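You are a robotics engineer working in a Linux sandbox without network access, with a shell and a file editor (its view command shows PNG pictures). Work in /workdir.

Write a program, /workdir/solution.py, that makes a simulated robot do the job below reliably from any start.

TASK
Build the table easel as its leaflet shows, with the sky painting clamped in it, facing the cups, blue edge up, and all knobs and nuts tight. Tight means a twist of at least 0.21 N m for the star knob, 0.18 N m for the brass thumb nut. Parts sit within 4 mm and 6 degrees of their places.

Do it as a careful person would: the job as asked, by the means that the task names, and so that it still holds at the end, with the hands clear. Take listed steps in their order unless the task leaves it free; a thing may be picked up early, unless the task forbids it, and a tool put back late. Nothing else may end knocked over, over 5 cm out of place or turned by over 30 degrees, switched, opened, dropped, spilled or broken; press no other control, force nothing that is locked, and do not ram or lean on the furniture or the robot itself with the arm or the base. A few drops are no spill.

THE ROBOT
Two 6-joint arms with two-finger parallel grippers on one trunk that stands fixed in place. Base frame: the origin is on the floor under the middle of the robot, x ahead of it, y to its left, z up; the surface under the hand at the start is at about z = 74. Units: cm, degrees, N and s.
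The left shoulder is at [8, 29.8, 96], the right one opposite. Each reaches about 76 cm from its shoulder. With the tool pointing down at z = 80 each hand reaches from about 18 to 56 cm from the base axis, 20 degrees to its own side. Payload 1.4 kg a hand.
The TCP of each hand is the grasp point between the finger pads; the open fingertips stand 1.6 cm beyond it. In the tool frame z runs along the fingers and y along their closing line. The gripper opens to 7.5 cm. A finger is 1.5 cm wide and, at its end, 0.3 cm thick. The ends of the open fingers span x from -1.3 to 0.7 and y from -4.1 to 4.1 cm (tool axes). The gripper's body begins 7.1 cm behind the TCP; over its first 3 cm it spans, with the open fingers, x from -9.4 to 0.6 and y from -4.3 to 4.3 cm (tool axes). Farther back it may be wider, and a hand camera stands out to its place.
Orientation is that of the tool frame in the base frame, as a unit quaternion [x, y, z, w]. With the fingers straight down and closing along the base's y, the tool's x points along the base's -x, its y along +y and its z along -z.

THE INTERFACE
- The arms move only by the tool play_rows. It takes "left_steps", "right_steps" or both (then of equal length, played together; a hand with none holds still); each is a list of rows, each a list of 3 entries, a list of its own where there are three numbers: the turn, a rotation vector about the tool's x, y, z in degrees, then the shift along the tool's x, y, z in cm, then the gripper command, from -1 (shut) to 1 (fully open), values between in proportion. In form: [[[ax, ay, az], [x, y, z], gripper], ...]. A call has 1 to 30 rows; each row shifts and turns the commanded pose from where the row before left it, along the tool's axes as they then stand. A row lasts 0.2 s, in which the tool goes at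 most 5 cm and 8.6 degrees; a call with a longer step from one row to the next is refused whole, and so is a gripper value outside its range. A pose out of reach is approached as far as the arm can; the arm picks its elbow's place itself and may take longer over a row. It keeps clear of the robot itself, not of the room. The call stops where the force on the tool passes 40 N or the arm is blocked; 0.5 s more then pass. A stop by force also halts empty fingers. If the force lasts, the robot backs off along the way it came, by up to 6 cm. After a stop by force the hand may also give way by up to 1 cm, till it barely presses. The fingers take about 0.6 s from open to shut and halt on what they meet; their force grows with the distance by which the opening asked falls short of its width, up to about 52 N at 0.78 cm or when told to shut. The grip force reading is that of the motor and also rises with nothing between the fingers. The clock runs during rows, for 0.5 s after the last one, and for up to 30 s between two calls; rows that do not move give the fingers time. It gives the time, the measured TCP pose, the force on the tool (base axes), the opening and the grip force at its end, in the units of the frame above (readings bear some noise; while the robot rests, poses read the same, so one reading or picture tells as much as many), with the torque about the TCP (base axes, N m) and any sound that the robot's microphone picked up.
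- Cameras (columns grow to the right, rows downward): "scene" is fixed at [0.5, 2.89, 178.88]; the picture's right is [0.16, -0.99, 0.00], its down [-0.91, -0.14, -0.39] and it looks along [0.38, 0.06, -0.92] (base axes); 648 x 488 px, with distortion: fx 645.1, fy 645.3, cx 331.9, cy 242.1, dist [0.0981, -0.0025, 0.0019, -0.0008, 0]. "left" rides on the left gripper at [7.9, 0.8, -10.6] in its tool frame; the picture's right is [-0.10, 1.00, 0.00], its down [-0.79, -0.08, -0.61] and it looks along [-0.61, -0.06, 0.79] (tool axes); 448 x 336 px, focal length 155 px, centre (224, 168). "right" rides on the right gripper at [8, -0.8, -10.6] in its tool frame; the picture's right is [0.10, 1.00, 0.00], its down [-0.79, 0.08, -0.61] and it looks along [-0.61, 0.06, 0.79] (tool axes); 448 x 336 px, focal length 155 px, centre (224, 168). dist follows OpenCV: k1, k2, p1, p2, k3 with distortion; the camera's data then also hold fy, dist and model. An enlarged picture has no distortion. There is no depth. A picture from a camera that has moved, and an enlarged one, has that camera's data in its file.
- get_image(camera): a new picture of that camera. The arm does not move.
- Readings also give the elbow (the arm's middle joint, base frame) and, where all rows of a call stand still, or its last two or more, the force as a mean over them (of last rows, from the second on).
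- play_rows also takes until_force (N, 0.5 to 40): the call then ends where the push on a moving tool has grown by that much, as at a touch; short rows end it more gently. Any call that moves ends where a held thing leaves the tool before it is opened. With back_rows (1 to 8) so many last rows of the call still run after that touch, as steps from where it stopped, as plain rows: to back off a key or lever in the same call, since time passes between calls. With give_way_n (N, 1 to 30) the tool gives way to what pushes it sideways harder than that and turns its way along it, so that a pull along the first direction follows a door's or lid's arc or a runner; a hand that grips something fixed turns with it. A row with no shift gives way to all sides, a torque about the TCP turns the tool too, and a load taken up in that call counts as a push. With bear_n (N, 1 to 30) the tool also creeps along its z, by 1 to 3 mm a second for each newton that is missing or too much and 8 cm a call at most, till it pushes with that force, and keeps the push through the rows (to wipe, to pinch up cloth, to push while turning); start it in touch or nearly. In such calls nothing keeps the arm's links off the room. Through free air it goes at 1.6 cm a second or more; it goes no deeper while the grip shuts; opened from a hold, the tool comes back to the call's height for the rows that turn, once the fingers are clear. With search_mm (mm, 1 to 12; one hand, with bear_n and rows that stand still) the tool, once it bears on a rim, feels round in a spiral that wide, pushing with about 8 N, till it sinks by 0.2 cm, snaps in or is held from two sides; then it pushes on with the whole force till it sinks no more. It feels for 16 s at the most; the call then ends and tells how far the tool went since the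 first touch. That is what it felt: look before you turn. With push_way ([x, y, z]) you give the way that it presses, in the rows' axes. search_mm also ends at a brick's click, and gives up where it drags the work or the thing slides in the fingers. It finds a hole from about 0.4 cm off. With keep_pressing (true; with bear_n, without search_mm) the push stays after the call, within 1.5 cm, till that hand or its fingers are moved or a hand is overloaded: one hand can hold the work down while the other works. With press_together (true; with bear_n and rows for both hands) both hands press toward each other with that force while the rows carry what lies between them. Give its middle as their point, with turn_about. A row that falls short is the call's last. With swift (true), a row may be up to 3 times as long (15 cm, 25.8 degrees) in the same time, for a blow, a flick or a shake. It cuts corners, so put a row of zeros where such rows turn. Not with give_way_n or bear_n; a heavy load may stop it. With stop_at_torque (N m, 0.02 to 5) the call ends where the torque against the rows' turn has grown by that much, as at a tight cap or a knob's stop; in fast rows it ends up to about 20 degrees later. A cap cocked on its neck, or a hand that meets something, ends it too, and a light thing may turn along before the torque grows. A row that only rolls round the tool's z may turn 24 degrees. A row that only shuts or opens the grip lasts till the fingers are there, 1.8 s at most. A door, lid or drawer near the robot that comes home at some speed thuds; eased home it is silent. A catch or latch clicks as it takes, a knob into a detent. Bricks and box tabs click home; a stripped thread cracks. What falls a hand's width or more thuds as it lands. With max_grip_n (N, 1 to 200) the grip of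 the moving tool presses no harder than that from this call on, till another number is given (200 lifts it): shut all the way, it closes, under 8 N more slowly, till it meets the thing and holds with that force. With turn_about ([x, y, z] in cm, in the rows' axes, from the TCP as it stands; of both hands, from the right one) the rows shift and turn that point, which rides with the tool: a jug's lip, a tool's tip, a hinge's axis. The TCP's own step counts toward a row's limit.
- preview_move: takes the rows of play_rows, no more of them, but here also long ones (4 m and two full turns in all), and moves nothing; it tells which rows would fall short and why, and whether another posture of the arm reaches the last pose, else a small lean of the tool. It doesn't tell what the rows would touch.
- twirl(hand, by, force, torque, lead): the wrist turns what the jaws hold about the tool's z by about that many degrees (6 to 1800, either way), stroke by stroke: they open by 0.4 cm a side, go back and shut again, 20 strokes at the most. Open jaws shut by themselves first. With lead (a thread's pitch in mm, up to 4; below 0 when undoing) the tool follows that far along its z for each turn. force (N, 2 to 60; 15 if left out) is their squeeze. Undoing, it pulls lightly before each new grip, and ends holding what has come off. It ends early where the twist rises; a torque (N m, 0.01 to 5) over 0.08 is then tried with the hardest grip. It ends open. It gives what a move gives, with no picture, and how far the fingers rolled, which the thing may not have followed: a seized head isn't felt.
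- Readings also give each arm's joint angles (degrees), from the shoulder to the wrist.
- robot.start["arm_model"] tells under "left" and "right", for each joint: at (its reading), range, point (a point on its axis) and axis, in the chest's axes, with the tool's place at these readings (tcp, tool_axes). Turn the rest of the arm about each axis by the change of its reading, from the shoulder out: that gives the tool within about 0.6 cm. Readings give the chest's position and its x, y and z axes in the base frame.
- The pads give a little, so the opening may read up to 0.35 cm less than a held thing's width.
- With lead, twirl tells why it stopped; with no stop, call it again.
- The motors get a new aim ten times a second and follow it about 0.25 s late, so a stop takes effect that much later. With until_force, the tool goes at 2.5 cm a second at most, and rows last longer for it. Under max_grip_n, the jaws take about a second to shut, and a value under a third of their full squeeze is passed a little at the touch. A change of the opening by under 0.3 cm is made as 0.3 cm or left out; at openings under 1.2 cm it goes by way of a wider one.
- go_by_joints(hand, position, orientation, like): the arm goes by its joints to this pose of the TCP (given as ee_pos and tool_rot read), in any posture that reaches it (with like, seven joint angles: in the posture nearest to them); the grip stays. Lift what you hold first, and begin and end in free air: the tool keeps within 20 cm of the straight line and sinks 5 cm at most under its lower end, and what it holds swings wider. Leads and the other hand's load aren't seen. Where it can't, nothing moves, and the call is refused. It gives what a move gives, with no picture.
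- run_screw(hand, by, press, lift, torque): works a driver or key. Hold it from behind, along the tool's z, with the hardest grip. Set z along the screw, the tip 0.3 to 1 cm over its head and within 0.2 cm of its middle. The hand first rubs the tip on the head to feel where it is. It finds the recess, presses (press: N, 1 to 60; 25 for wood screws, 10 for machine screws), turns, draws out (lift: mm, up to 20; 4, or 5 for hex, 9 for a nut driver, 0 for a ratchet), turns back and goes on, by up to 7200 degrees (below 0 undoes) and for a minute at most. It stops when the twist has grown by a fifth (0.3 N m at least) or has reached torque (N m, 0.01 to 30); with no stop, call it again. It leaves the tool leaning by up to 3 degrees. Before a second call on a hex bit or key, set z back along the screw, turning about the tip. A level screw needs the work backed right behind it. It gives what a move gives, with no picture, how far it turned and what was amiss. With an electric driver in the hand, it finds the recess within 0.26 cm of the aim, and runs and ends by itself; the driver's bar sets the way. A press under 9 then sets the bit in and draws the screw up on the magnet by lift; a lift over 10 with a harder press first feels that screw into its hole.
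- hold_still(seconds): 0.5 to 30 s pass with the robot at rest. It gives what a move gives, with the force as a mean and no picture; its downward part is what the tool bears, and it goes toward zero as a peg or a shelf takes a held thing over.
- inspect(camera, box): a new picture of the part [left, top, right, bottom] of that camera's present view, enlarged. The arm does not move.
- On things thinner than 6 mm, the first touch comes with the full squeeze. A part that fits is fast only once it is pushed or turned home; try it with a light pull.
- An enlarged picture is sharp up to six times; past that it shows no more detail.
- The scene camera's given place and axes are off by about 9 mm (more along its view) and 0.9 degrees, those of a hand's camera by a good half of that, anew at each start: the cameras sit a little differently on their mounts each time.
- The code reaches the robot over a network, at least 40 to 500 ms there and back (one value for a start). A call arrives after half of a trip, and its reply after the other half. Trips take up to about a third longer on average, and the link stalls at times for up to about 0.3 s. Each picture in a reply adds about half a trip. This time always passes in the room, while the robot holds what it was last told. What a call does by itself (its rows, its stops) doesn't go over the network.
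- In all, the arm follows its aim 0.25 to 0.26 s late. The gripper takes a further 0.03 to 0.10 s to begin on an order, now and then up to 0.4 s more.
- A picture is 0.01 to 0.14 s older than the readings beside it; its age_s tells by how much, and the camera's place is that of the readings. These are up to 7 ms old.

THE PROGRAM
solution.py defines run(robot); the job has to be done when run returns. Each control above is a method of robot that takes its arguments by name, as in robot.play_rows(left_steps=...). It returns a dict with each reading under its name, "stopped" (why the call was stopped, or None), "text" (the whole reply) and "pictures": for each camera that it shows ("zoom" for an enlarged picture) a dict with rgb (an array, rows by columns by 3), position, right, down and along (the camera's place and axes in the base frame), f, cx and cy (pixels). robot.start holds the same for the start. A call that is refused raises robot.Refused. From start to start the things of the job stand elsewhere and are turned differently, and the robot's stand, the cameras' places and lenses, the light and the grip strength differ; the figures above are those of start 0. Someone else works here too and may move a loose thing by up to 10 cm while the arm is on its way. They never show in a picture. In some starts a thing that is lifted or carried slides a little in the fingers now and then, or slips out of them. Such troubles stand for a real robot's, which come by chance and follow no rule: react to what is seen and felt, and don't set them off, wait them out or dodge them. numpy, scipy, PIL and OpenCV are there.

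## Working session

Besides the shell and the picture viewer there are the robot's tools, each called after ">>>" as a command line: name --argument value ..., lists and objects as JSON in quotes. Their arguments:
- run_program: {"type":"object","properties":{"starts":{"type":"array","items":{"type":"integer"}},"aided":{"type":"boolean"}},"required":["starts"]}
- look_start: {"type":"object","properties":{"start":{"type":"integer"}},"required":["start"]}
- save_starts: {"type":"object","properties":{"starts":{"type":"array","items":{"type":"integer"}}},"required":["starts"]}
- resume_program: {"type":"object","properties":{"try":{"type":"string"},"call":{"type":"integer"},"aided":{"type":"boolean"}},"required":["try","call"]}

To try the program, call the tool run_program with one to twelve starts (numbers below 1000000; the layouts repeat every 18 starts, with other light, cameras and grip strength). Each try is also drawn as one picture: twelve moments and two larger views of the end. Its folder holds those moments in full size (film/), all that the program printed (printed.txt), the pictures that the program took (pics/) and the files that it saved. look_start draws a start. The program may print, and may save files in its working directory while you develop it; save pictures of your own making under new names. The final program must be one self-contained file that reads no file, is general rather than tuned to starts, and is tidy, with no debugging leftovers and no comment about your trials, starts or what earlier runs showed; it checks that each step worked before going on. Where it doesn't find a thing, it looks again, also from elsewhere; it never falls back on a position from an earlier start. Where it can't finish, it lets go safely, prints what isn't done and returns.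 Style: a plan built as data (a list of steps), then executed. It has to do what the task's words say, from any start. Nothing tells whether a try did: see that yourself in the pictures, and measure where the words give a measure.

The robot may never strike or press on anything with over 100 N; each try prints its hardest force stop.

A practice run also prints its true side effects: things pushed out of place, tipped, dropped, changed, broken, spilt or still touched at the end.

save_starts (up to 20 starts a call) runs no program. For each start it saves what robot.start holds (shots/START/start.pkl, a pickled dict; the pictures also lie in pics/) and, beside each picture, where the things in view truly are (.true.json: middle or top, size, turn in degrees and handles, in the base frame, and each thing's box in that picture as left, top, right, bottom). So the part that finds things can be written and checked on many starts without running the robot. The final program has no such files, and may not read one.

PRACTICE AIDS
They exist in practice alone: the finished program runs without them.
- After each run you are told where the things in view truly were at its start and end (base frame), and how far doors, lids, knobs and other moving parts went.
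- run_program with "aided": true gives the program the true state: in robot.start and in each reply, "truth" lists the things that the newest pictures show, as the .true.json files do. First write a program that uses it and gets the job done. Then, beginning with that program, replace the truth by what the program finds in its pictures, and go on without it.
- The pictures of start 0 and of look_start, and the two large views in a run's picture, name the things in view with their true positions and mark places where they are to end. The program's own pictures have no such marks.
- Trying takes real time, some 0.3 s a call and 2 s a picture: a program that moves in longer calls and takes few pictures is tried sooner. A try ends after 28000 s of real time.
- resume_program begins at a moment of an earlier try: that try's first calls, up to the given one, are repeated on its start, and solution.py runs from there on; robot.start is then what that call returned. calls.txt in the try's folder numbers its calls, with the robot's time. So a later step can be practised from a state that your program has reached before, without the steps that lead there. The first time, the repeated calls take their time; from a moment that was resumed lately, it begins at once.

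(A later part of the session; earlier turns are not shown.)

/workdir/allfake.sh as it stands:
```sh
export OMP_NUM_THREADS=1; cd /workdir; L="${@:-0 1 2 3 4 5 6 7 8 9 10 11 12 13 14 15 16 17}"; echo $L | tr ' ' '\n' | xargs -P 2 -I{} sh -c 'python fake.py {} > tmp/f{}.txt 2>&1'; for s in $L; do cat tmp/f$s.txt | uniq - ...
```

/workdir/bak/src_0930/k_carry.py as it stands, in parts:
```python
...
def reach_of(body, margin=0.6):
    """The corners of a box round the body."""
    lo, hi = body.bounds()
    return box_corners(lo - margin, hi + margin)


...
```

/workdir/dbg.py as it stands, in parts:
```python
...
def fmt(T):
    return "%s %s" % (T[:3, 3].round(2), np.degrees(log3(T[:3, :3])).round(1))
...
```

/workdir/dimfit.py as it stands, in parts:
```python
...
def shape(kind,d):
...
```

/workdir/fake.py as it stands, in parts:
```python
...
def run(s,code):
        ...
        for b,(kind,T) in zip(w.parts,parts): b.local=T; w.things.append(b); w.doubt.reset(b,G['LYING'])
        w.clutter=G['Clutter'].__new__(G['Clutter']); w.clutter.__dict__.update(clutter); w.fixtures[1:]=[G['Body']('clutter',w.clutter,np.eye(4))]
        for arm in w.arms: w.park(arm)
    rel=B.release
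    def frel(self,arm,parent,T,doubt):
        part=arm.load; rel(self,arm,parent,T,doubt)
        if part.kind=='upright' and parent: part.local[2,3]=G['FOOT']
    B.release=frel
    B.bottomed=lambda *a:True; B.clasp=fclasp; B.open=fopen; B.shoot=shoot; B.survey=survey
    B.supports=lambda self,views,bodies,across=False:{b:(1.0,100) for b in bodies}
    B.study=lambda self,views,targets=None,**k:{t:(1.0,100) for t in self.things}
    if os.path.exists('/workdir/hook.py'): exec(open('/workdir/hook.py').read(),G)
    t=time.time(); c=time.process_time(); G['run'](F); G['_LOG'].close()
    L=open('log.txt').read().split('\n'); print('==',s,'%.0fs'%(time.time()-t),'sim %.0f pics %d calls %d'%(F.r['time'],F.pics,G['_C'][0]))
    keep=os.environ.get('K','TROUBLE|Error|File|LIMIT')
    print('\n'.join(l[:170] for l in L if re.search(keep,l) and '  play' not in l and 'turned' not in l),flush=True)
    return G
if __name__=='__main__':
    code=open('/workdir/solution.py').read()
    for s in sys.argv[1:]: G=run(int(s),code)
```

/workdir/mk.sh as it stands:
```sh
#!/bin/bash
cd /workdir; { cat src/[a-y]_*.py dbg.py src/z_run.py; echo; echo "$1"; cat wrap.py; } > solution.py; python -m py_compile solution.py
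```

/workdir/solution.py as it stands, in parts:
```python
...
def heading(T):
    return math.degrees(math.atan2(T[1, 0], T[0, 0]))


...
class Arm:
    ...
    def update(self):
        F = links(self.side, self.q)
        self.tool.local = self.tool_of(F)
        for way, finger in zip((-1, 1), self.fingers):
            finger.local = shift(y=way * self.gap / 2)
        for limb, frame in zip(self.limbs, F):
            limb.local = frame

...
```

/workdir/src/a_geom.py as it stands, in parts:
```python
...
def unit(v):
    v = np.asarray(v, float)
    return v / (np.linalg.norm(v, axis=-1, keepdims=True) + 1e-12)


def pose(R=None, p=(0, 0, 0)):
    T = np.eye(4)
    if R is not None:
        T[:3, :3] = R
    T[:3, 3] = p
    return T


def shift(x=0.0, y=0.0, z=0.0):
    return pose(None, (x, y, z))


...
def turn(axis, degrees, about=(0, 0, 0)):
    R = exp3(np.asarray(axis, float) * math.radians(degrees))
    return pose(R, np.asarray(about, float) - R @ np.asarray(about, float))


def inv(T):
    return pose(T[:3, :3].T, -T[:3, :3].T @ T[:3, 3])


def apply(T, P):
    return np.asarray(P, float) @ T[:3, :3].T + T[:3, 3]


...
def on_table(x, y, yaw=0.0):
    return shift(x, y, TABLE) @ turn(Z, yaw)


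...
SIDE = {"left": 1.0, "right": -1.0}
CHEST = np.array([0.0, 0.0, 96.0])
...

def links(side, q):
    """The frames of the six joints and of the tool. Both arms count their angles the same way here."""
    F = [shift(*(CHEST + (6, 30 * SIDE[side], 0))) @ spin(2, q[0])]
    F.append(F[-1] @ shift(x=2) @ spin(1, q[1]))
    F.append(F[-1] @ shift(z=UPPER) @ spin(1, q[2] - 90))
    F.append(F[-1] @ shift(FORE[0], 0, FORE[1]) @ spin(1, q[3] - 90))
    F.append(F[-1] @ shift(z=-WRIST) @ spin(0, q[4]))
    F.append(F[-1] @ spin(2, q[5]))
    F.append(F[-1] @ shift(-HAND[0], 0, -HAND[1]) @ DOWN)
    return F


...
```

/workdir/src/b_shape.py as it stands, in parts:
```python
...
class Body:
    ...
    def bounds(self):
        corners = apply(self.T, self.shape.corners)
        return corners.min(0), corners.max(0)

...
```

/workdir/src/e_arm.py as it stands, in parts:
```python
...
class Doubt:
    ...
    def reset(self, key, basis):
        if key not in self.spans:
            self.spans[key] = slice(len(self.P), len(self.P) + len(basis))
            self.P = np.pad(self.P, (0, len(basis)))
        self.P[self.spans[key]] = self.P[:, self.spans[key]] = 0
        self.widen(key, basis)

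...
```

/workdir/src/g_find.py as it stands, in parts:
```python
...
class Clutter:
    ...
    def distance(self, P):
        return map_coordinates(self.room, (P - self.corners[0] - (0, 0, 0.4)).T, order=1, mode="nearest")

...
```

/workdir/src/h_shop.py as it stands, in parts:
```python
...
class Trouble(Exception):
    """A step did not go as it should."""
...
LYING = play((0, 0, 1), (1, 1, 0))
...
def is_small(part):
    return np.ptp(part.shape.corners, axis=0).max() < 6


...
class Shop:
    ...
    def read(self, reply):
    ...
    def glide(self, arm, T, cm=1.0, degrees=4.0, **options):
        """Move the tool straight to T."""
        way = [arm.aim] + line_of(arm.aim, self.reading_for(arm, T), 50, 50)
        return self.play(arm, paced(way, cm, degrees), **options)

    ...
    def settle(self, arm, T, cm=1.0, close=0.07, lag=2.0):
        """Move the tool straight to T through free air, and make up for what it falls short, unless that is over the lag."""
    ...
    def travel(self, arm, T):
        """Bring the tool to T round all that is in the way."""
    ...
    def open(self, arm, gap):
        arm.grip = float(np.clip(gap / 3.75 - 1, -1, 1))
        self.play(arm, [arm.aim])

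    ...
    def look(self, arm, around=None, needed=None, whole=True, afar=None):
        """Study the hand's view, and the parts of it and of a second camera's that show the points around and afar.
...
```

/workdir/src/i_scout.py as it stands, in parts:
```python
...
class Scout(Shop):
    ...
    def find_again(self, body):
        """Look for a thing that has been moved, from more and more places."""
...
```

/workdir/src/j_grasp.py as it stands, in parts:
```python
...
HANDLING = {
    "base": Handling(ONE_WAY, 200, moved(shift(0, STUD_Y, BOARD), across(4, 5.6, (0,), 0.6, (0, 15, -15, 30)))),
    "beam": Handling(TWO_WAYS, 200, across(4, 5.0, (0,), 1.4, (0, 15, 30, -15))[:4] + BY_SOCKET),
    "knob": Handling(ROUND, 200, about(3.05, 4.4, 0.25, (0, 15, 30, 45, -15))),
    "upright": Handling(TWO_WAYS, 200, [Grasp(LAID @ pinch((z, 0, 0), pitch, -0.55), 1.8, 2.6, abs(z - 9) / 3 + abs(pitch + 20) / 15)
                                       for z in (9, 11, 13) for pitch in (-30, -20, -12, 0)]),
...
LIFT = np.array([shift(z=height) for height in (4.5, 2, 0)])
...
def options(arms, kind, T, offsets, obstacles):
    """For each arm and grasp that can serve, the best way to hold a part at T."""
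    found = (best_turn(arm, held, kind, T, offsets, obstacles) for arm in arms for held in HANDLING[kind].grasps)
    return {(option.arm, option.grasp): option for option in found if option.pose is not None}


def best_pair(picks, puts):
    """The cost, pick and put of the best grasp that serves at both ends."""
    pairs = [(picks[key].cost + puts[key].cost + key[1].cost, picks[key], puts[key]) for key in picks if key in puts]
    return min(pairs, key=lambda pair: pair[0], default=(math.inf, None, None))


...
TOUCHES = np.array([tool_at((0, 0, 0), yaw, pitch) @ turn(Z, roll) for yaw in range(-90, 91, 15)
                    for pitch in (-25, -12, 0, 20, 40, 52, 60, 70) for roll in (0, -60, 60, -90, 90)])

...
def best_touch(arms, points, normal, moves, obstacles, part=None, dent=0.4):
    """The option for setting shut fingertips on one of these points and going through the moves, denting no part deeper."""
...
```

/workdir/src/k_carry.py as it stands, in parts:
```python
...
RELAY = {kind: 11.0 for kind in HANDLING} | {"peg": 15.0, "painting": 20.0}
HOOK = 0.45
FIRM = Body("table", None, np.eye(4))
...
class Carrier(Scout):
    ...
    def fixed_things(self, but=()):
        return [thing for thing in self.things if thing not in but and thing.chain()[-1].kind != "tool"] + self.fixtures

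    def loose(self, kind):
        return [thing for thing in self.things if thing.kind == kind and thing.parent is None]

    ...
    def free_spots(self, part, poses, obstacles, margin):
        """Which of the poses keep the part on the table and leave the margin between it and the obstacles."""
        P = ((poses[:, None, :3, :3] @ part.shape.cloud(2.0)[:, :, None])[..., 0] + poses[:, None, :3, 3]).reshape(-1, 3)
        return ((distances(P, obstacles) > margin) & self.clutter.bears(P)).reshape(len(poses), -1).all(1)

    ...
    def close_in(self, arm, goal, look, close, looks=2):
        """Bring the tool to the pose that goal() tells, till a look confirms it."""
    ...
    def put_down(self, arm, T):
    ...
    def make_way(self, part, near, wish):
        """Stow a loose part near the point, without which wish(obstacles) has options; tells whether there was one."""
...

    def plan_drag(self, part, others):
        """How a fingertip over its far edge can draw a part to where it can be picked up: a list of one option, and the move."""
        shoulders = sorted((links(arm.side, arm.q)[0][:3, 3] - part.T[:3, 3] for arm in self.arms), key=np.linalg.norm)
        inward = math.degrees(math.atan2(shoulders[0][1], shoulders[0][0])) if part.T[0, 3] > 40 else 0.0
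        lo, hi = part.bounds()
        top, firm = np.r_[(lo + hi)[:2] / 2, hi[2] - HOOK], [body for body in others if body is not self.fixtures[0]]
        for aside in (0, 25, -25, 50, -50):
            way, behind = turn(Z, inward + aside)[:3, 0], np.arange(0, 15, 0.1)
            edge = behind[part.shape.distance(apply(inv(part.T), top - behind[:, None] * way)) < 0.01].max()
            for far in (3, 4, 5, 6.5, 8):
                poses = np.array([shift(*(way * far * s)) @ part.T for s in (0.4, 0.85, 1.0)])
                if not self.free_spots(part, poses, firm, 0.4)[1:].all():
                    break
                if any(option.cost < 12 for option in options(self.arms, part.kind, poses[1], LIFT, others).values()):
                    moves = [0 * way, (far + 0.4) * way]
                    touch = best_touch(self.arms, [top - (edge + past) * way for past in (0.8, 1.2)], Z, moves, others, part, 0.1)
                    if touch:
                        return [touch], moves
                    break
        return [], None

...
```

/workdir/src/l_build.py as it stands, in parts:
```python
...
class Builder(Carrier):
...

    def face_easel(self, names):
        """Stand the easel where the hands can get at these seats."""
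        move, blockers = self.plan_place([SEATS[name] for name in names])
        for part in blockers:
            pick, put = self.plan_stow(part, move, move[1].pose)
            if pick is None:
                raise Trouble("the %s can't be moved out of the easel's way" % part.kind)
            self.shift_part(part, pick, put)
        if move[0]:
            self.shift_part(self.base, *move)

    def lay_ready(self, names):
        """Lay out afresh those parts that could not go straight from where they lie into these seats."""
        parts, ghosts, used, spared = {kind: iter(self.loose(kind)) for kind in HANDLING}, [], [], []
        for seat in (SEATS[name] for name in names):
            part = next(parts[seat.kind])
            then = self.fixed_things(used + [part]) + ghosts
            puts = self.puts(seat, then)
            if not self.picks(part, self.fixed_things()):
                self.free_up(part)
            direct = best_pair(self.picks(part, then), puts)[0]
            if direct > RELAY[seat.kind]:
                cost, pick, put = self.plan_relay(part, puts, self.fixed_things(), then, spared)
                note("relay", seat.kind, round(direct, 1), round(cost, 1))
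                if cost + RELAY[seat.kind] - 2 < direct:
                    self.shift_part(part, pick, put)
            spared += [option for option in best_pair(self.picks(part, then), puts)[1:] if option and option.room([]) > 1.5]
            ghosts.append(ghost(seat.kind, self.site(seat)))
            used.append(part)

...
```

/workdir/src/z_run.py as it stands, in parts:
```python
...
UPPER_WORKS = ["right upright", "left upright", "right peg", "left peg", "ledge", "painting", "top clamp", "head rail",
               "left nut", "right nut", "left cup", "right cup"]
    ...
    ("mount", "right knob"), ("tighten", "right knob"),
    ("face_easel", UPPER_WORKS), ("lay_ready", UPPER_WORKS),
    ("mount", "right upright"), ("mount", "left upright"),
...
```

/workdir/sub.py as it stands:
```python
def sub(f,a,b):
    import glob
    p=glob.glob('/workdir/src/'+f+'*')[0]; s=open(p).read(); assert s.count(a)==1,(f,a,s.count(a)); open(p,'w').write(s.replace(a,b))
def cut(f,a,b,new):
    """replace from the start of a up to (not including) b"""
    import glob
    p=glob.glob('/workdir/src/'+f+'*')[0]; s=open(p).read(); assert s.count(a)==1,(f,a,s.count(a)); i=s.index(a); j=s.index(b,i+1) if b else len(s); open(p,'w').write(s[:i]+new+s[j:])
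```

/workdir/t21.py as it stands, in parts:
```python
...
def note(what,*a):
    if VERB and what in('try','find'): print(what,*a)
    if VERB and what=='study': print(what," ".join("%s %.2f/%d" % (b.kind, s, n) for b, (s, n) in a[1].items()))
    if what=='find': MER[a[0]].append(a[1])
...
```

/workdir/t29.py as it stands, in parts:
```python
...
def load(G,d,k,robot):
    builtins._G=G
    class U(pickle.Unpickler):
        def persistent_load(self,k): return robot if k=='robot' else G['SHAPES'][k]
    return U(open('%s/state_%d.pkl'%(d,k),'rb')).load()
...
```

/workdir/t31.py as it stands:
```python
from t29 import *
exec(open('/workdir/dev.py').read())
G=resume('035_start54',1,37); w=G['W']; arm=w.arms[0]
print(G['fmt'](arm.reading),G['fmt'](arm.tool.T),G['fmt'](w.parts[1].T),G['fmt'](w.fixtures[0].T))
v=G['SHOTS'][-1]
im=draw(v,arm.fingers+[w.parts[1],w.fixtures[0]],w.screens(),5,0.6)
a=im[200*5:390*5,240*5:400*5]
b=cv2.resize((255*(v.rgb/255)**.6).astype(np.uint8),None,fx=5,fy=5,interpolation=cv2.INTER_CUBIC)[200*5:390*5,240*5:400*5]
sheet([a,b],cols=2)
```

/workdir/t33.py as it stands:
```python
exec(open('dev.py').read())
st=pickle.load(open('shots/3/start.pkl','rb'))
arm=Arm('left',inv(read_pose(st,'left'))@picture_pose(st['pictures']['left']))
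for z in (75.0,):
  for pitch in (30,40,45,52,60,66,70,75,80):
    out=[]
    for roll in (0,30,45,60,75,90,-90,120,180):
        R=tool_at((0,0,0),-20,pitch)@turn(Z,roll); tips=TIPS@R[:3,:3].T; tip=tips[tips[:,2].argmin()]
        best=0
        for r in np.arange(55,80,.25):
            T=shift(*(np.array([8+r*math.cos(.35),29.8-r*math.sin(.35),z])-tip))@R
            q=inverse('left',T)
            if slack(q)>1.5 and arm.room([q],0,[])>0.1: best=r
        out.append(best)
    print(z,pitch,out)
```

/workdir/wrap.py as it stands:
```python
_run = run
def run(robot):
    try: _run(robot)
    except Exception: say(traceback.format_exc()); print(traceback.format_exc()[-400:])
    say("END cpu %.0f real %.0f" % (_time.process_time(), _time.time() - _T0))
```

```bash
cd /workdir && sleep 45; cat tmp/o1.txt; cat ed3.py | head -5; ls -la ed4.py t31.py t32.py t33.py
```

```text
done
== 7 0s sim 11 pics 0 calls 2

base [30.7 21.3 74. ] -87; beam [17.6 21.  74. ] 89; ledge [28.2 52.  74. ] 18; clamp [34.1 -2.5 74. ] -86; upright [17.5 42.9 74.9] -89; upright [19.3 37.1 74.9] -86; rail [18.  -3.4 74. ] 82; painting [44.1 -5.5 74.8] -91; cup [ 20.3 -16.3  74. ] 0; cup [ 33.1 -20.3  74. ] 0; knob [25.7 -9.  74. ] 0; knob [24.3 -0.8 74. ] 0; nut [50.9 37.8 74. ] 0; nut [51.1 -6.6 74. ] 0; peg [51.2 11.2 74. ] 0; peg [48.   7.2 74. ] 0; 
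picks {}
[ 15.87 -10.26  74.  ] [20.12  3.54 75.2 ]
0 3 1.2 [ True  True  True] 99 None
0 4 1.2 [ True  True False] 3.4 None
0 5 1.2 [ True False False] 1.1 None
0 6.5 1.2 [ True False False] 0.1 None
0 8 1.2 [ True False False] 0.1 None
25 3 1.4 [ True  True  True] 99 None
25 4 1.4 [ True  True  True] 1.6 None
25 5 1.4 [ True  True False] 0.1 None
25 6.5 1.4 [ True False False] 0.1 None
25 8 1.4 [ True False False] 0.1 None
-25 3 1.2 [ True  True  True] 99 None
-25 4 1.2 [ True  True  True] 99 None
-25 5 1.2 [ True False False] 1.3 None
-25 6.5 1.2 [ True False False] 0.1 None
-25 8 1.2 [ True False False] 0.2 None
50 3 2.2 [ True  True  True] 99 None
50 4 2.2 [ True  True  True] 99 None
50 5 2.2 [ True  True  True] 99 None
50 6.5 2.2 [ True  True False] 1.1 None
50 8 2.2 [ True False False] 0.1 None
-50 3 1.6 [ True  True  True] 99 None
-50 4 1.6 [ True  True  True] 99 None
-50 5 1.6 [ True False False] 99 None
-50 6.5 1.6 [ True False False] 1.1 None
-50 8 1.6 [ True False False] 0.3 None
exec(open('sub.py').read())
# round things: long strips don't count
sub('g_','''    bare = mean_over(sights, mats, level(0), 0.2).astype(np.float32)
''','''    if face.length == face.width:
        chart -= np.maximum(*(cv2.morphologyEx(chart, cv2.MORPH_OPEN, np.ones(strip)) for strip in ((1, 25), (25, 1))))
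-rw-r--r-- 1 agent agent    0 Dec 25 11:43 ed4.py
-rw-r--r-- 1 agent agent  466 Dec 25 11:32 t31.py
-rw-r--r-- 1 agent agent 1300 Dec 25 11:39 t32.py
-rw-r--r-- 1 agent agent  658 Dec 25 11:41 t33.py
```

View /workdir/shots/3/pics/000_scene.png

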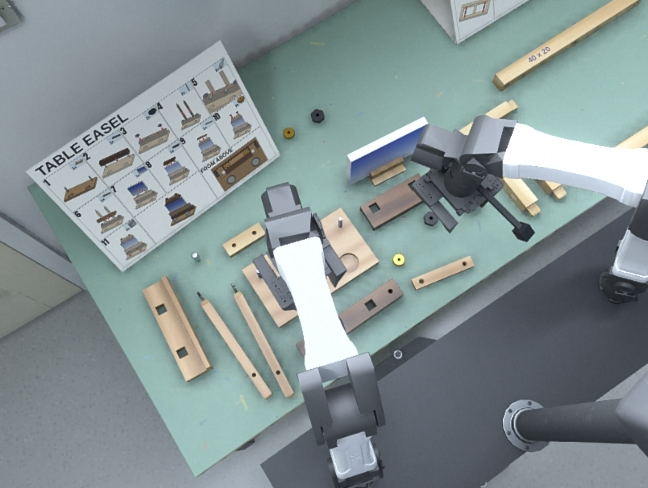

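```bash
cd /workdir && cat sub.py && cat > ed4.py <<'EOF'
exec(open('sub.py').read())
sub('j_','for pitch in (-25, -12, 0, 20, 40, 52, 60, 70)','for pitch in (-52, -40, -25, -12, 0, 20, 40, 52, 60, 70)')
s=open('src/k_carry.py').read()
s=s[:s.index('    def plan_drag(self')]+'''    def courses(self, part, others, angles):
        """Straight moves over the table at these headings, the short ones first, after which the part can be picked up."""
        firm = [body for body in others if body is not self.fixtures[0]]
        for far in (3, 4, 5.5, 7, 9, 11):
            for way in (turn(Z, angle)[:3, 0] for angle in angles):
                poses = np.array([shift(*(way * far * s)) @ part.T for s in (0.6, 0.85, 1.0)])
                if self.free_spots(part, poses, firm, 0.4).all():
                    if any(option.cost < 12 for option in options(self.arms, part.kind, poses[1], LIFT, others).values()):
                        yield way, far

    def plan_drag(self, part, others):
        """How a fingertip over its near edge can draw a part out from under the stand: the options in turn, and the move."""
        lo, hi = part.bounds()
        top, behind = np.r_[(lo + hi)[:2] / 2, hi[2] - HOOK], np.arange(0, 15, 0.1)
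        for way, far in itertools.islice(self.courses(part, others, (0, 25, -25)), 4):
            edge = behind[part.shape.distance(apply(inv(part.T), top - behind[:, None] * way)) < 0.01].max()
            points = [top - (edge + past) * way for past in (0.8, 1.2)]
            touch = best_touch(self.arms, points, Z, [0 * way, (far + 0.6) * way], others, part, 0.1)
            if touch:
                return [touch], (far + 0.6) * way
        return [], None

    def plan_sweep(self, part, others):
        """How the side of the held rail can sweep a small part into reach: the options in turn, and the move."""
        for bar in self.loose("rail") if is_small(part) else ():
            picks, rest = self.picks(bar, others), [body for body in others if body is not bar]
            for way, far in self.courses(part, others, range(90, 271, 15)):
                offsets = np.array([LIFT[0], np.eye(4), shift(*(way * (far + 1)))])
                for end in (-4.2, 4.2):
                    T = on_table(*part.T[:2, 3], math.degrees(math.atan2(way[1], way[0])) + 90) @ shift(end, 3.6, 0.3)
                    if self.free_spots(bar, offsets[1:] @ T, rest, 0.8).all():
                        _, pick, put = best_pair(picks, options(self.arms, "rail", T, offsets, rest))
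                        if pick:
                            return [pick, put], (far + 1) * way
        return [], None

    def sweep(self, part, pick, put, move):
        """Take the rail, sweep a part along with it, and lay the rail back."""
        arm, bar = pick.arm, self.loose("rail")[0]
        note("sweep", part.kind, arm.side, HANDLING["rail"].grasps.index(pick.grasp), fmt(put.pose), move.round(1))
        self.pick(bar, pick)
        beside = put.pose[:3, 3] - part.T[:3, 3]

        def tool(offset):
            return shift(*offset) @ pose(put.pose[:3, :3], part.T[:3, 3] + beside) @ inv(bar.local)

        self.travel(arm, tool(4.5 * Z))
        self.close_in(arm, lambda: tool(1.6 * Z), lambda: self.look(arm, reach_of(part, 5), part), 0.2)
        self.settle(arm, tool(0 * Z), close=0.15)
        self.glide(arm, tool(move), 0.4)
        self.glide(arm, tool(0.93 * move + 4.5 * Z))
        self.shoved(part, move - unit(move))
        self.put_down(arm, pick.pose)

    def shoved(self, part, move):
        part.local = shift(*move) @ part.local
        self.doubt.reset(part, LYING * (8, 1.0, 1.0))

    def free_up(self, part):
        """Do something for a part that no hand can pick up: move another one aside, or draw it over the table."""
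        where = part.T[:3, 3]
        plan = self.plan_drag if where[0] < 40 else self.plan_sweep
        steps, move = plan(part, self.fixed_things([part]))
        if len(steps) == 1:
            self.touch(part, steps[0], Z, [0 * move, move])
            self.shoved(part, move - unit(move))
        elif steps:
            self.sweep(part, *steps, move)
        elif not (self.make_way(part, where, lambda others: self.picks(part, others).values())
                  or self.make_way(part, where, lambda others: plan(part, others)[0])):
            raise Trouble("no hand can get at the %s" % part.kind)
        if steps:
            self.find_again(part)
'''
open('src/k_carry.py','w').write(s)
EOF
python ed4.py && sed -i 's/    B.bottomed=/    B.find_again=lambda *a:None; B.bottomed=/' fake.py && ./mk.sh; K='TROUBLE|Error|File|LIMIT|touch|shift|sweep|choose beam|choose cup' N=22 ./allfake.sh 7 3 11
```

```text
def sub(f,a,b):
    import glob
    p=glob.glob('/workdir/src/'+f+'*')[0]; s=open(p).read(); assert s.count(a)==1,(f,a,s.count(a)); open(p,'w').write(s.replace(a,b))
def cut(f,a,b,new):
    """replace from the start of a up to (not including) b"""
    import glob
    p=glob.glob('/workdir/src/'+f+'*')[0]; s=open(p).read(); assert s.count(a)==1,(f,a,s.count(a)); i=s.index(a); j=s.index(b,i+1) if b else len(s); open(p,'w').write(s[:i]+new+s[j:])
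Not done: ('lay_ready', ['right upright', 'left upright', 'right peg', 'left peg', 'ledge', 'painting', 'top clamp', 'head rail', 'left nut', 'right nut', 'left cup', 'right cup']) no hand can get at the rail
== 7 253s sim 485 pics 102 calls 192
  11 #2 choose beam 8.4 left 4
 359 #146 shift clamp left 0 [30. -6. 74.] [  0.   0. -60.]
 388 #157 shift base left 0 [34. 16. 74.] [  0.   0. -50.]
 417 #168 shift peg left 5 [ 27. -15.  74.] [  0.   0. -60.]
 450 #180 shift ledge left 6 [42. 51. 74.] [  0.   0. -30.]
 485 #192 TROUBLE lay_ready no hand can get at the rail
Not done: ('lay_ready', ['right upright', 'left upright', 'right peg', 'left peg', 'ledge', 'painting', 'top clamp', 'head rail', 'left nut', 'right nut', 'left cup', 'right cup']) no hand can get at the nut
== 3 75s sim 572 pics 104 calls 213
  10 #2 choose beam 1.0 left 0
 206 #81 shift painting right 8 [27. 12. 74.] [  -0.   -0. -105.]
 245 #93 sweep knob right 15 [ 72.13 -11.53  74.3 ] [ 0.  0. 45.] [-8.5  8.5  0. ]
 464 #176 shift painting right 6 [ 30. -18.  74.] [  -0.   -0. -150.]
 504 #189 shift base left 0 [38. 14. 74.] [  0.   0. -50.]
 538 #201 shift painting right 6 [ 27. -24.  74.] [  -0.   -0. -120.]
 572 #213 TROUBLE lay_ready no hand can get at the nut
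done
== 11 71s sim 1587 pics 380 calls 576
  11 #2 choose beam 9.2 left 4
 352 #145 shift clamp right 16 [ 33. -21.  74.] [  -0.   -0. -165.]
 394 #158 shift base left 0 [36.  4. 74.] [  0.   0. -50.]
 429 #170 shift painting left 5 [51. 45. 74.] [  0.   0. -15.]
 465 #182 shift clamp right 17 [ 33. -21.  74.] [  0.   0. -60.]
 502 #194 touch rail right [ 17.17 -12.32  75.94] [  91.2 -118.9  -43.3] [[0.0, 0.0, 0.0], [4.2, 1.9, 0.0]]
 519 #200 shift cup right 5 [ 45. -27.  74.] [  0.   0. -75.]
 795 #277 shift ledge left 12 [36. 42. 74.] [  0.   0. -45.]
 994 #344 shift rail right 17 [27. -9. 74.] [  0.   0. -60.]
1469 #543 choose cup 2.2 right 2
1516 #557 choose cup 2.3 left 2
```

```bash
cd /workdir && cat > t34.py <<'EOF'
import os,sys,pickle,time
os.environ['UPTO']=sys.argv[3]; os.environ['K']='TROUBLE'
import fake, numpy as np, math
code=open('/workdir/solution.py').read()
s=int(sys.argv[1]); kind=sys.argv[2]
G=fake.run(s,code); W=G['W']; globals().update({k:v for k,v in G.items() if not k.startswith('__')})
for p in W.things: print(p.kind, p.T[:3,3].round(1), round(heading(p.T)), end='; ')
print()
part=max(W.loose(kind),key=lambda p:abs(p.T[0,3]-40))
others=[b for b in W.fixed_things([part]) if b.kind not in sys.argv[4:]]
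self=W
if kind=='rail':
  lo, hi = part.bounds()
  top, behind = np.r_[(lo + hi)[:2] / 2, hi[2] - HOOK], np.arange(0, 15, 0.1)
  for way, far in itertools.islice(self.courses(part, others, (0, 25, -25)), 4):
    edge = behind[part.shape.distance(apply(inv(part.T), top - behind[:, None] * way)) < 0.01].max()
    points = [top - (edge + past) * way for past in (0.8, 1.2)]
    for oth,p in ((others,part),(others,None),([],part),([b for b in others if b.kind not in HANDLING],part)):
        touch = best_touch(self.arms, points, Z, [0 * way, (far + 0.6) * way], oth, p, 0.1)
        print(way.round(2),far,touch and (touch.arm.side,round(touch.cost,1),fmt(touch.pose)))
else:
    bar=self.loose('rail')[0]
    picks, rest = self.picks(bar, others), [body for body in others if body is not bar]
    print([(k[0].side,HANDLING['rail'].grasps.index(k[1])) for k in picks])
    for way, far in self.courses(part, others, range(90, 271, 15)):
        offsets = np.array([LIFT[0], np.eye(4), shift(*(way * (far + 1)))])
        for end in (-4.2, 4.2):
            T = on_table(*part.T[:2, 3], math.degrees(math.atan2(way[1], way[0])) + 90) @ shift(end, 3.6, 0.3)
            print(way.round(2),far,end,self.free_spots(bar, offsets[1:] @ T, rest, 0.8),[[(k[0].side,HANDLING['rail'].grasps.index(k[1])) for k in options(self.arms, "rail", T, offsets, r)] for r in (rest,[])])
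EOF
(python t34.py 7 rail 6 > tmp/o1.txt 2>&1 &) ; python t34.py 3 nut 0 painting knob > tmp/o2.txt 2>&1; sleep 70; cat tmp/o1.txt tmp/o2.txt
```

```text
done
== 7 20s sim 417 pics 87 calls 168

base [34. 16. 74.] -50; beam [36.9 18.4 75.8] -50; ledge [28.2 52.  74. ] 18; clamp [30. -6. 74.] -60; upright [17.5 42.9 74.9] -89; upright [19.3 37.1 74.9] -86; rail [18.  -3.4 74. ] 82; painting [44.1 -5.5 74.8] -91; cup [ 20.3 -16.3  74. ] 0; cup [ 33.1 -20.3  74. ] 0; knob [43.3 10.8 79.6] -50; knob [30.4 26.1 79.6] -50; nut [50.9 37.8 74. ] 0; nut [51.1 -6.6 74. ] 0; peg [51.2 11.2 74. ] 0; peg [48.   7.2 74. ] 0; 
[1. 0. 0.] 4 None
[1. 0. 0.] 4 None
[1. 0. 0.] 4 ('right', np.float64(3.2), '[17.19 -3.27 75.94] [  76.4 -132.4  -48.2]')
[1. 0. 0.] 4 ('right', np.float64(3.2), '[17.19 -3.27 75.94] [  76.4 -132.4  -48.2]')
[0.91 0.42 0.  ] 4 None
[0.91 0.42 0.  ] 4 None
[0.91 0.42 0.  ] 4 None
[0.91 0.42 0.  ] 4 None
[ 0.91 -0.42  0.  ] 4 None
[ 0.91 -0.42  0.  ] 4 None
[ 0.91 -0.42  0.  ] 4 ('right', np.float64(3.4), '[16.95 -1.95 75.94] [  91.2 -118.9  -43.3]')
[ 0.91 -0.42  0.  ] 4 ('right', np.float64(3.4), '[16.95 -1.95 75.94] [  91.2 -118.9  -43.3]')
[0.91 0.42 0.  ] 5.5 None
[0.91 0.42 0.  ] 5.5 None
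[0.91 0.42 0.  ] 5.5 None
[0.91 0.42 0.  ] 5.5 None
done
== 3 0s sim 10 pics 0 calls 2

base [43.8 14.6 74. ] -90; beam [29.7 14.2 74. ] 91; ledge [47.9 44.3 74. ] -5; clamp [45.7 -8.8 74. ] -93; upright [26.1 36.1 74.9] -88; upright [23.9 32.5 74.9] -95; rail [27.3 -7.9 74. ] 79; painting [ 54.7 -11.5  74.8] -95; cup [ 37.  -21.9  74. ] 0; cup [ 43.5 -26.2  74. ] 0; knob [ 38.5 -12.8  74. ] 0; knob [72.6 -6.  74. ] 0; nut [34.6 -1.7 74. ] 0; nut [72.5  1.8 74. ] 0; peg [58.4 33.6 74. ] 0; peg [59.6  9.3 74. ] 0; 
[('left', 0), ('left', 1), ('left', 2), ('left', 4), ('left', 5), ('left', 6), ('left', 8), ('left', 9), ('left', 10), ('left', 12), ('left', 13), ('left', 14), ('left', 16), ('left', 17), ('left', 18), ('right', 0), ('right', 1), ('right', 2), ('right', 3), ('right', 4), ('right', 5), ('right', 6), ('right', 7), ('right', 8), ('right', 9), ('right', 10), ('right', 11), ('right', 12), ('right', 13), ('right', 14), ('right', 15), ('right', 16), ('right', 17), ('right', 18), ('right', 19)]
[-1.  0.  0.] 7 -4.2 [False False] [[], []]
[-1.  0.  0.] 7 4.2 [ True  True] [[], []]
[-1.  0.  0.] 9 -4.2 [False  True] [[], []]
[-1.  0.  0.] 9 4.2 [ True  True] [[], []]
[-0.97 -0.26  0.  ] 9 -4.2 [False  True] [[], []]
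[-0.97 -0.26  0.  ] 9 4.2 [False  True] [[], []]
[-0.87 -0.5   0.  ] 9 -4.2 [False  True] [[], []]
[-0.87 -0.5   0.  ] 9 4.2 [False  True] [[], []]
[-0.97  0.26  0.  ] 11 -4.2 [False False] [[], []]
[-0.97  0.26  0.  ] 11 4.2 [ True  True] [[], []]
[-1.  0.  0.] 11 -4.2 [False  True] [[], []]
[-1.  0.  0.] 11 4.2 [ True  True] [[], []]
[-0.97 -0.26  0.  ] 11 -4.2 [False False] [[], []]
[-0.97 -0.26  0.  ] 11 4.2 [False  True] [[], []]
[-0.87 -0.5   0.  ] 11 -4.2 [False  True] [[], []]
[-0.87 -0.5   0.  ] 11 4.2 [False  True] [[], []]
[-0.71 -0.71  0.  ] 11 -4.2 [False  True] [[], [('left', 15)]]
[-0.71 -0.71  0.  ] 11 4.2 [False  True] [[], []]
[-0.5  -0.87  0.  ] 11 -4.2 [False  True] [[], [('left', 7), ('left', 15)]]
[-0.5  -0.87  0.  ] 11 4.2 [False  True] [[], []]
```

```bash
cd /workdir && cat top.py | head -20; python - <<'EOF'
import json,glob
for s in (3,):
    d=json.load(open('/workdir/shots/%d/pics/000_scene.true.json'%s))
    L=d if isinstance(d,list) else d.get('things',d)
    for t in L:
        if any(k in json.dumps(t) for k in ('leaflet','nut','knob')): print({k:v for k,v in t.items() if 'box' not in k})
EOF
sed -n '/^class Clutter/,$p' src/g_find.py
```

```text
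"""top.py layout[:upto] ... : top views of the fake world when the run has ended"""
import sys,os,cv2,numpy as np
import fake
def top(G,extra=()):
    w=G['W']; S=6; im=np.full((85*S,135*S,3),235,np.uint8)
    def px(P): return np.c_[(65-P[:,1])*S,(85-P[:,0])*S].astype(np.int32)
    h=w.clutter.filled.sum(2)
    for (i,j) in np.argwhere(w.clutter.table>0):
        p=px(w.clutter.GRID[i,j][None])[0]; c=(215,235,215) if h[i,j]==0 else (int(255-h[i,j]*6),int(170-h[i,j]*6),int(170-h[i,j]*6))
        cv2.rectangle(im,tuple(int(x) for x in p-S//2),tuple(int(x) for x in p+S//2),c,-1)
    for b in w.fixtures[:1]+w.things+[b for a in w.arms for b in a.bodies()]+list(extra):
        for *_,c in b.shape.solids:
            cv2.polylines(im,[cv2.convexHull(px(G['apply'](b.T,c)))],True,(150,150,150) if b.kind in('robot','lens') else (0,0,160) if b.parent is None else (0,110,0),1,cv2.LINE_AA)
        if b.kind not in('robot','lens') and b.parent is None: cv2.putText(im,b.kind,tuple(int(x) for x in px(b.T[None,:3,3])[0]),0,.4,(0,0,0),1)
    for y in range(-60,61,20): cv2.putText(im,str(y),((65-y)*S,12),0,.4,(0,0,0),1)
    for x in range(20,81,20): cv2.putText(im,str(x),(0,(85-x)*S),0,.4,(0,0,0),1)
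    return im
if __name__=='__main__':
    code=open('/workdir/solution.py').read(); ims=[]
    for a in sys.argv[1:]:
{'name': 'star knob', 'centre': [38.3, -12.4, 74.7], 'size': [3.2, 3.2, 1.5], 'yaw': 127.0, 'tilt': 0, 'foot_top_z': [74.0, 75.5]}
{'name': 'brass thumb nut', 'centre': [34.6, -1.3, 74.7], 'size': [2.6, 2.6, 1.5], 'yaw': 0.0, 'tilt': 0, 'foot_top_z': [74.0, 75.5]}
{'name': 'star knob', 'centre': [72.3, -5.6, 74.7], 'size': [3.2, 3.2, 1.5], 'yaw': 130.0, 'tilt': 0, 'foot_top_z': [74.0, 75.5]}
{'name': 'brass thumb nut', 'centre': [72.3, 2.1, 74.7], 'size': [2.6, 2.6, 1.5], 'yaw': -176.0, 'tilt': 0, 'foot_top_z': [74.0, 75.5]}
class Clutter:
    """All on the table that is neither mat nor a known thing, as high as the sights leave room for; what is narrow is low."""

    GRID = np.stack(np.meshgrid(np.arange(10.0, 95), np.arange(-70.0, 66), indexing="ij"), -1)
    TOP = 28

    def __init__(self, sights, things):
        mats = [cv2.erode((sight.mat > 0.3).astype(np.uint8), np.ones((2, 2))) for sight in sights]
        strange = [(mat == 0) & ~sight.cover(things) for sight, mat in zip(sights, mats)]
        clear = np.array([mean_over(sights, mats, level(z + 0.4, self.GRID), 0.0) > 0.12 for z in range(self.TOP)])
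        known = distances(level(1.0, self.GRID).reshape(-1, 3), things).reshape(clear[0].shape) < 1.2
        bare = opened(mean_over(sights, mats, level(0, self.GRID), 0.0) + known > 0.4, 3).astype(np.uint8)
        patch = max(cv2.findContours(bare, cv2.RETR_EXTERNAL, cv2.CHAIN_APPROX_SIMPLE)[0], key=cv2.contourArea)
        self.table = cv2.fillConvexPoly(np.zeros_like(bare), cv2.convexHull(patch), 1)
        odd = opened((mean_over(sights, strange, level(0.4, self.GRID), 0.0) > 0.5) & ~clear[0] & ~known & (cv2.erode(self.table, None) > 0), 2)
        filled = odd & ~np.maximum.accumulate(clear, 0)
        filled[5:] &= cv2.dilate(opened(odd, 7).astype(np.uint8), np.ones((7, 7))) > 0
        self.filled = np.moveaxis(filled, 0, -1)
        self.room = distance_transform_edt(~np.pad(self.filled, ((0, 0), (0, 0), (0, 5)))) - 0.7
        self.corners = box_corners(np.r_[self.GRID[0, 0], TABLE], np.r_[self.GRID[-1, -1], TABLE + self.TOP])

    def distance(self, P):
        return map_coordinates(self.room, (P - self.corners[0] - (0, 0, 0.4)).T, order=1, mode="nearest")

    def bears(self, P):
        """Whether the table lies under the points."""
        return map_coordinates(self.table, (P - self.corners[0]).T[:2], order=0) > 0
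```

```bash
cd /workdir && tail -4 top.py; timeout 300 python top.py 3:0 7:6 2>&1 | tail -3; ls -t tmp/*.png | head -2
```

```text
    for a in sys.argv[1:]:
        s,*u=a.split(':'); os.environ['UPTO']=u[0] if u else '99'; G=fake.run(int(s),code); ims.append(top(G)); cv2.putText(ims[-1],a,(20,60),0,1,(0,0,0),2)
    if len(ims)%2: ims.append(ims[0]*0)
    cv2.imwrite('/workdir/tmp/a.png',np.vstack([np.hstack(ims[k:k+2]) for k in range(0,len(ims),2)]))
done
== 7 19s sim 417 pics 87 calls 168

tmp/a.png
tmp/h53.png
```

View /workdir/tmp/a.png

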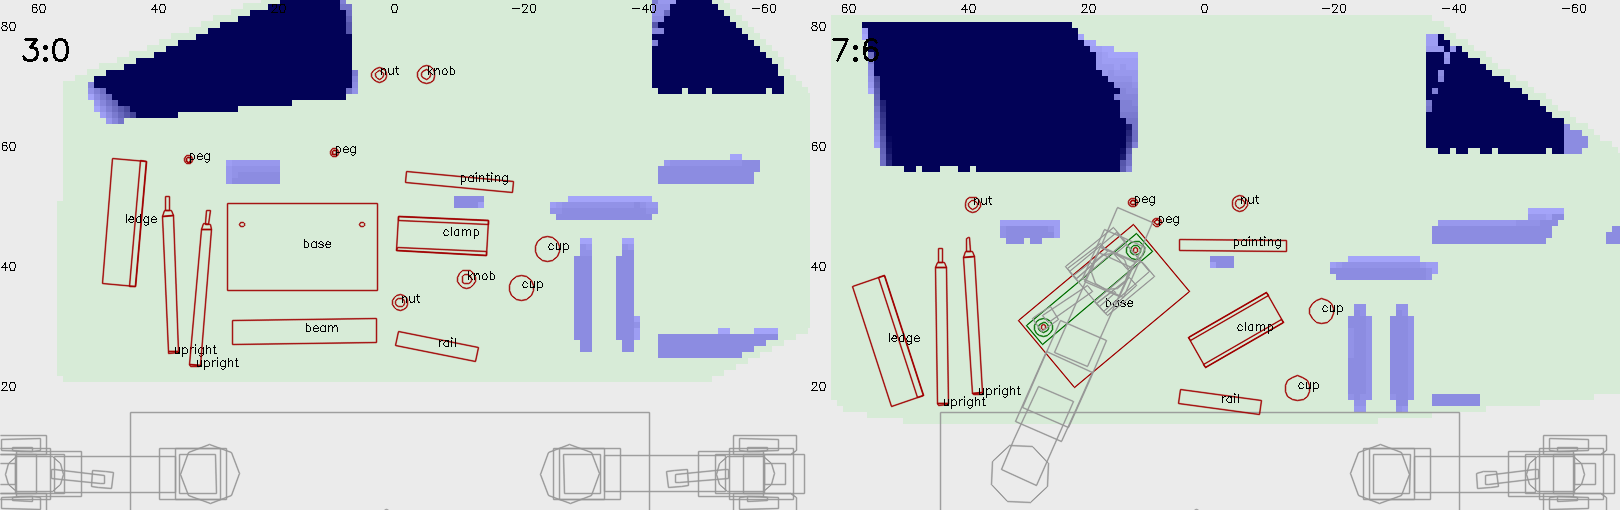

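```bash
cd /workdir && cat > ed4.py <<'EOF'
exec(open('sub.py').read())
cut('k_','    def courses(self','    def sweep(self','''    def plan_drag(self, part, others):
        """How a fingertip over its near edge can draw a part out from under the stand: the options in turn, and the move."""
        lo, hi = part.bounds()
        top, behind = np.r_[(lo + hi)[:2] / 2, hi[2] - HOOK], np.arange(0, 15, 0.1)
        firm = [body for body in others if body is not self.fixtures[0]]
        for way in (turn(Z, angle)[:3, 0] for angle in (0, 25, -25)):
            for far in (3, 4, 5.5):
                poses = np.array([shift(*(way * far * s)) @ part.T for s in (0.6, 0.9, 1.0)])
                if self.free_spots(part, poses, firm, 0.4).all() and options(self.arms, part.kind, poses[1], LIFT, others):
                    edge = behind[part.shape.distance(apply(inv(part.T), top - behind[:, None] * way)) < 0.01].max()
                    move, points = (far + 1) * way, [top - (edge + past) * way for past in (0.8, 1.2)]
                    touch = best_touch(self.arms, points, Z, [0 * move, move], others, part, 0.1)
                    if touch:
                        return [touch], move
                    break
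        return [], None

    def plan_sweep(self, part, others):
        """How the side of the held rail can sweep a small part toward a shoulder: the options in turn, and the move."""
        def remoteness(move):
            return max(ARMS_LENGTH, min(np.linalg.norm((part.T[:3, 3] + move - shoulder(arm.side))[:2]) for arm in self.arms))

        moves = [turn(Z, angle)[:3, 0] * far for angle in range(90, 271, 10) for far in (5, 7, 9, 11)]
        moves = [move for move in moves if remoteness(move) < remoteness(0) - 1]
        for bar in self.loose("rail") if is_small(part) else ():
            picks, rest = self.picks(bar, others + [part]), [body for body in others if body is not bar]
            for move in sorted(moves, key=lambda move: remoteness(move) + np.linalg.norm(move) / 20):
                offsets = np.array([LIFT[0], np.eye(4), shift(*(move / 2)), shift(*(move + 0.5 * unit(move)))])
                for end in (-4.4, 4.4) if self.free_spots(part, offsets[2:] @ part.T, others, 1.5).all() else ():
                    T = on_table(*part.T[:2, 3], math.degrees(math.atan2(move[1], move[0])) + 90)
                    T = T @ shift(end, part.shape.corners[:, 0].max() + 1.7, 0.3)
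                    if self.free_spots(bar, offsets[1:] @ T, rest, 0.3).all():
                        _, pick, put = best_pair(picks, options(self.arms, "rail", T, offsets, rest))
                        if pick:
                            return [pick, put], offsets[-1, :3, 3]
        return [], None

''')
sub('k_','HOOK = 0.45','HOOK, ARMS_LENGTH = 0.45, 64.5')
sub('k_','self.shoved(part, move - unit(move))\n        self.put_down','self.shoved(part, move)\n        self.put_down')
sub('k_','self.shoved(part, move - unit(move))','self.shoved(part, move)')
sub('k_','part.local = shift(*move) @ part.local\n        self.doubt.reset(part, LYING * (8','part.local = shift(*(move - 0.6 * unit(move))) @ part.local\n        self.doubt.reset(part, LYING * (8')
sub('a_','def links(side, q):','''def shoulder(side):
    return CHEST + (6, 30 * SIDE[side], 0)


def links(side, q):''')
sub('a_','shift(*(CHEST + (6, 30 * SIDE[side], 0)))','shift(*shoulder(side))')
sub('l_','links(arm.side, arm.q)[0][:3, 3]','shoulder(arm.side)')
sub('l_','''            if not self.picks(part, self.fixed_things()):
                self.free_up(part)
''','')
sub('l_','''    def face_easel(self, names):''','''    def gather(self):
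        """Bring the parts that lie under the stand or too far off to where a hand can take them."""
        for part in self.parts:
            for _ in range(5):
                if part.parent is None and not self.picks(part, self.fixtures):
                    self.free_up(part)

    def face_easel(self, names):''')
sub('z_','("face_easel", UPPER_WORKS), ("lay_ready", UPPER_WORKS),','("gather",), ("face_easel", UPPER_WORKS), ("lay_ready", UPPER_WORKS),')
EOF
python ed4.py; grep -n "CHEST" src/*.py; ./mk.sh; K='TROUBLE|Error|File|LIMIT|touch|shift|sweep|choose beam|choose cup' N=22 ./allfake.sh 7 3
```

```text
src/a_geom.py:105:CHEST = np.array([0.0, 0.0, 96.0])
src/a_geom.py:119:    return CHEST + (6, 30 * SIDE[side], 0)
src/a_geom.py:141:    w = T[..., :3, 3] + R @ (HAND[0], 0, HAND[1]) - CHEST - (6, 30 * SIDE[side], 0)
Not done: ('gather',) no hand can get at the rail
== 7 171s sim 359 pics 77 calls 146
  11 #2 choose beam 8.4 left 4
 359 #146 TROUBLE gather no hand can get at the rail
Not done: ('gather',) no hand can get at the nut
== 3 29s sim 464 pics 89 calls 176
  10 #2 choose beam 1.0 left 0
 206 #81 shift painting right 8 [27. 12. 74.] [  -0.   -0. -105.]
 245 #93 sweep knob right 15 [ 71.24 -11.3   74.3 ] [ 0.  0. 40.] [-7.4  8.8  0. ]
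 464 #176 TROUBLE gather no hand can get at the nut
```

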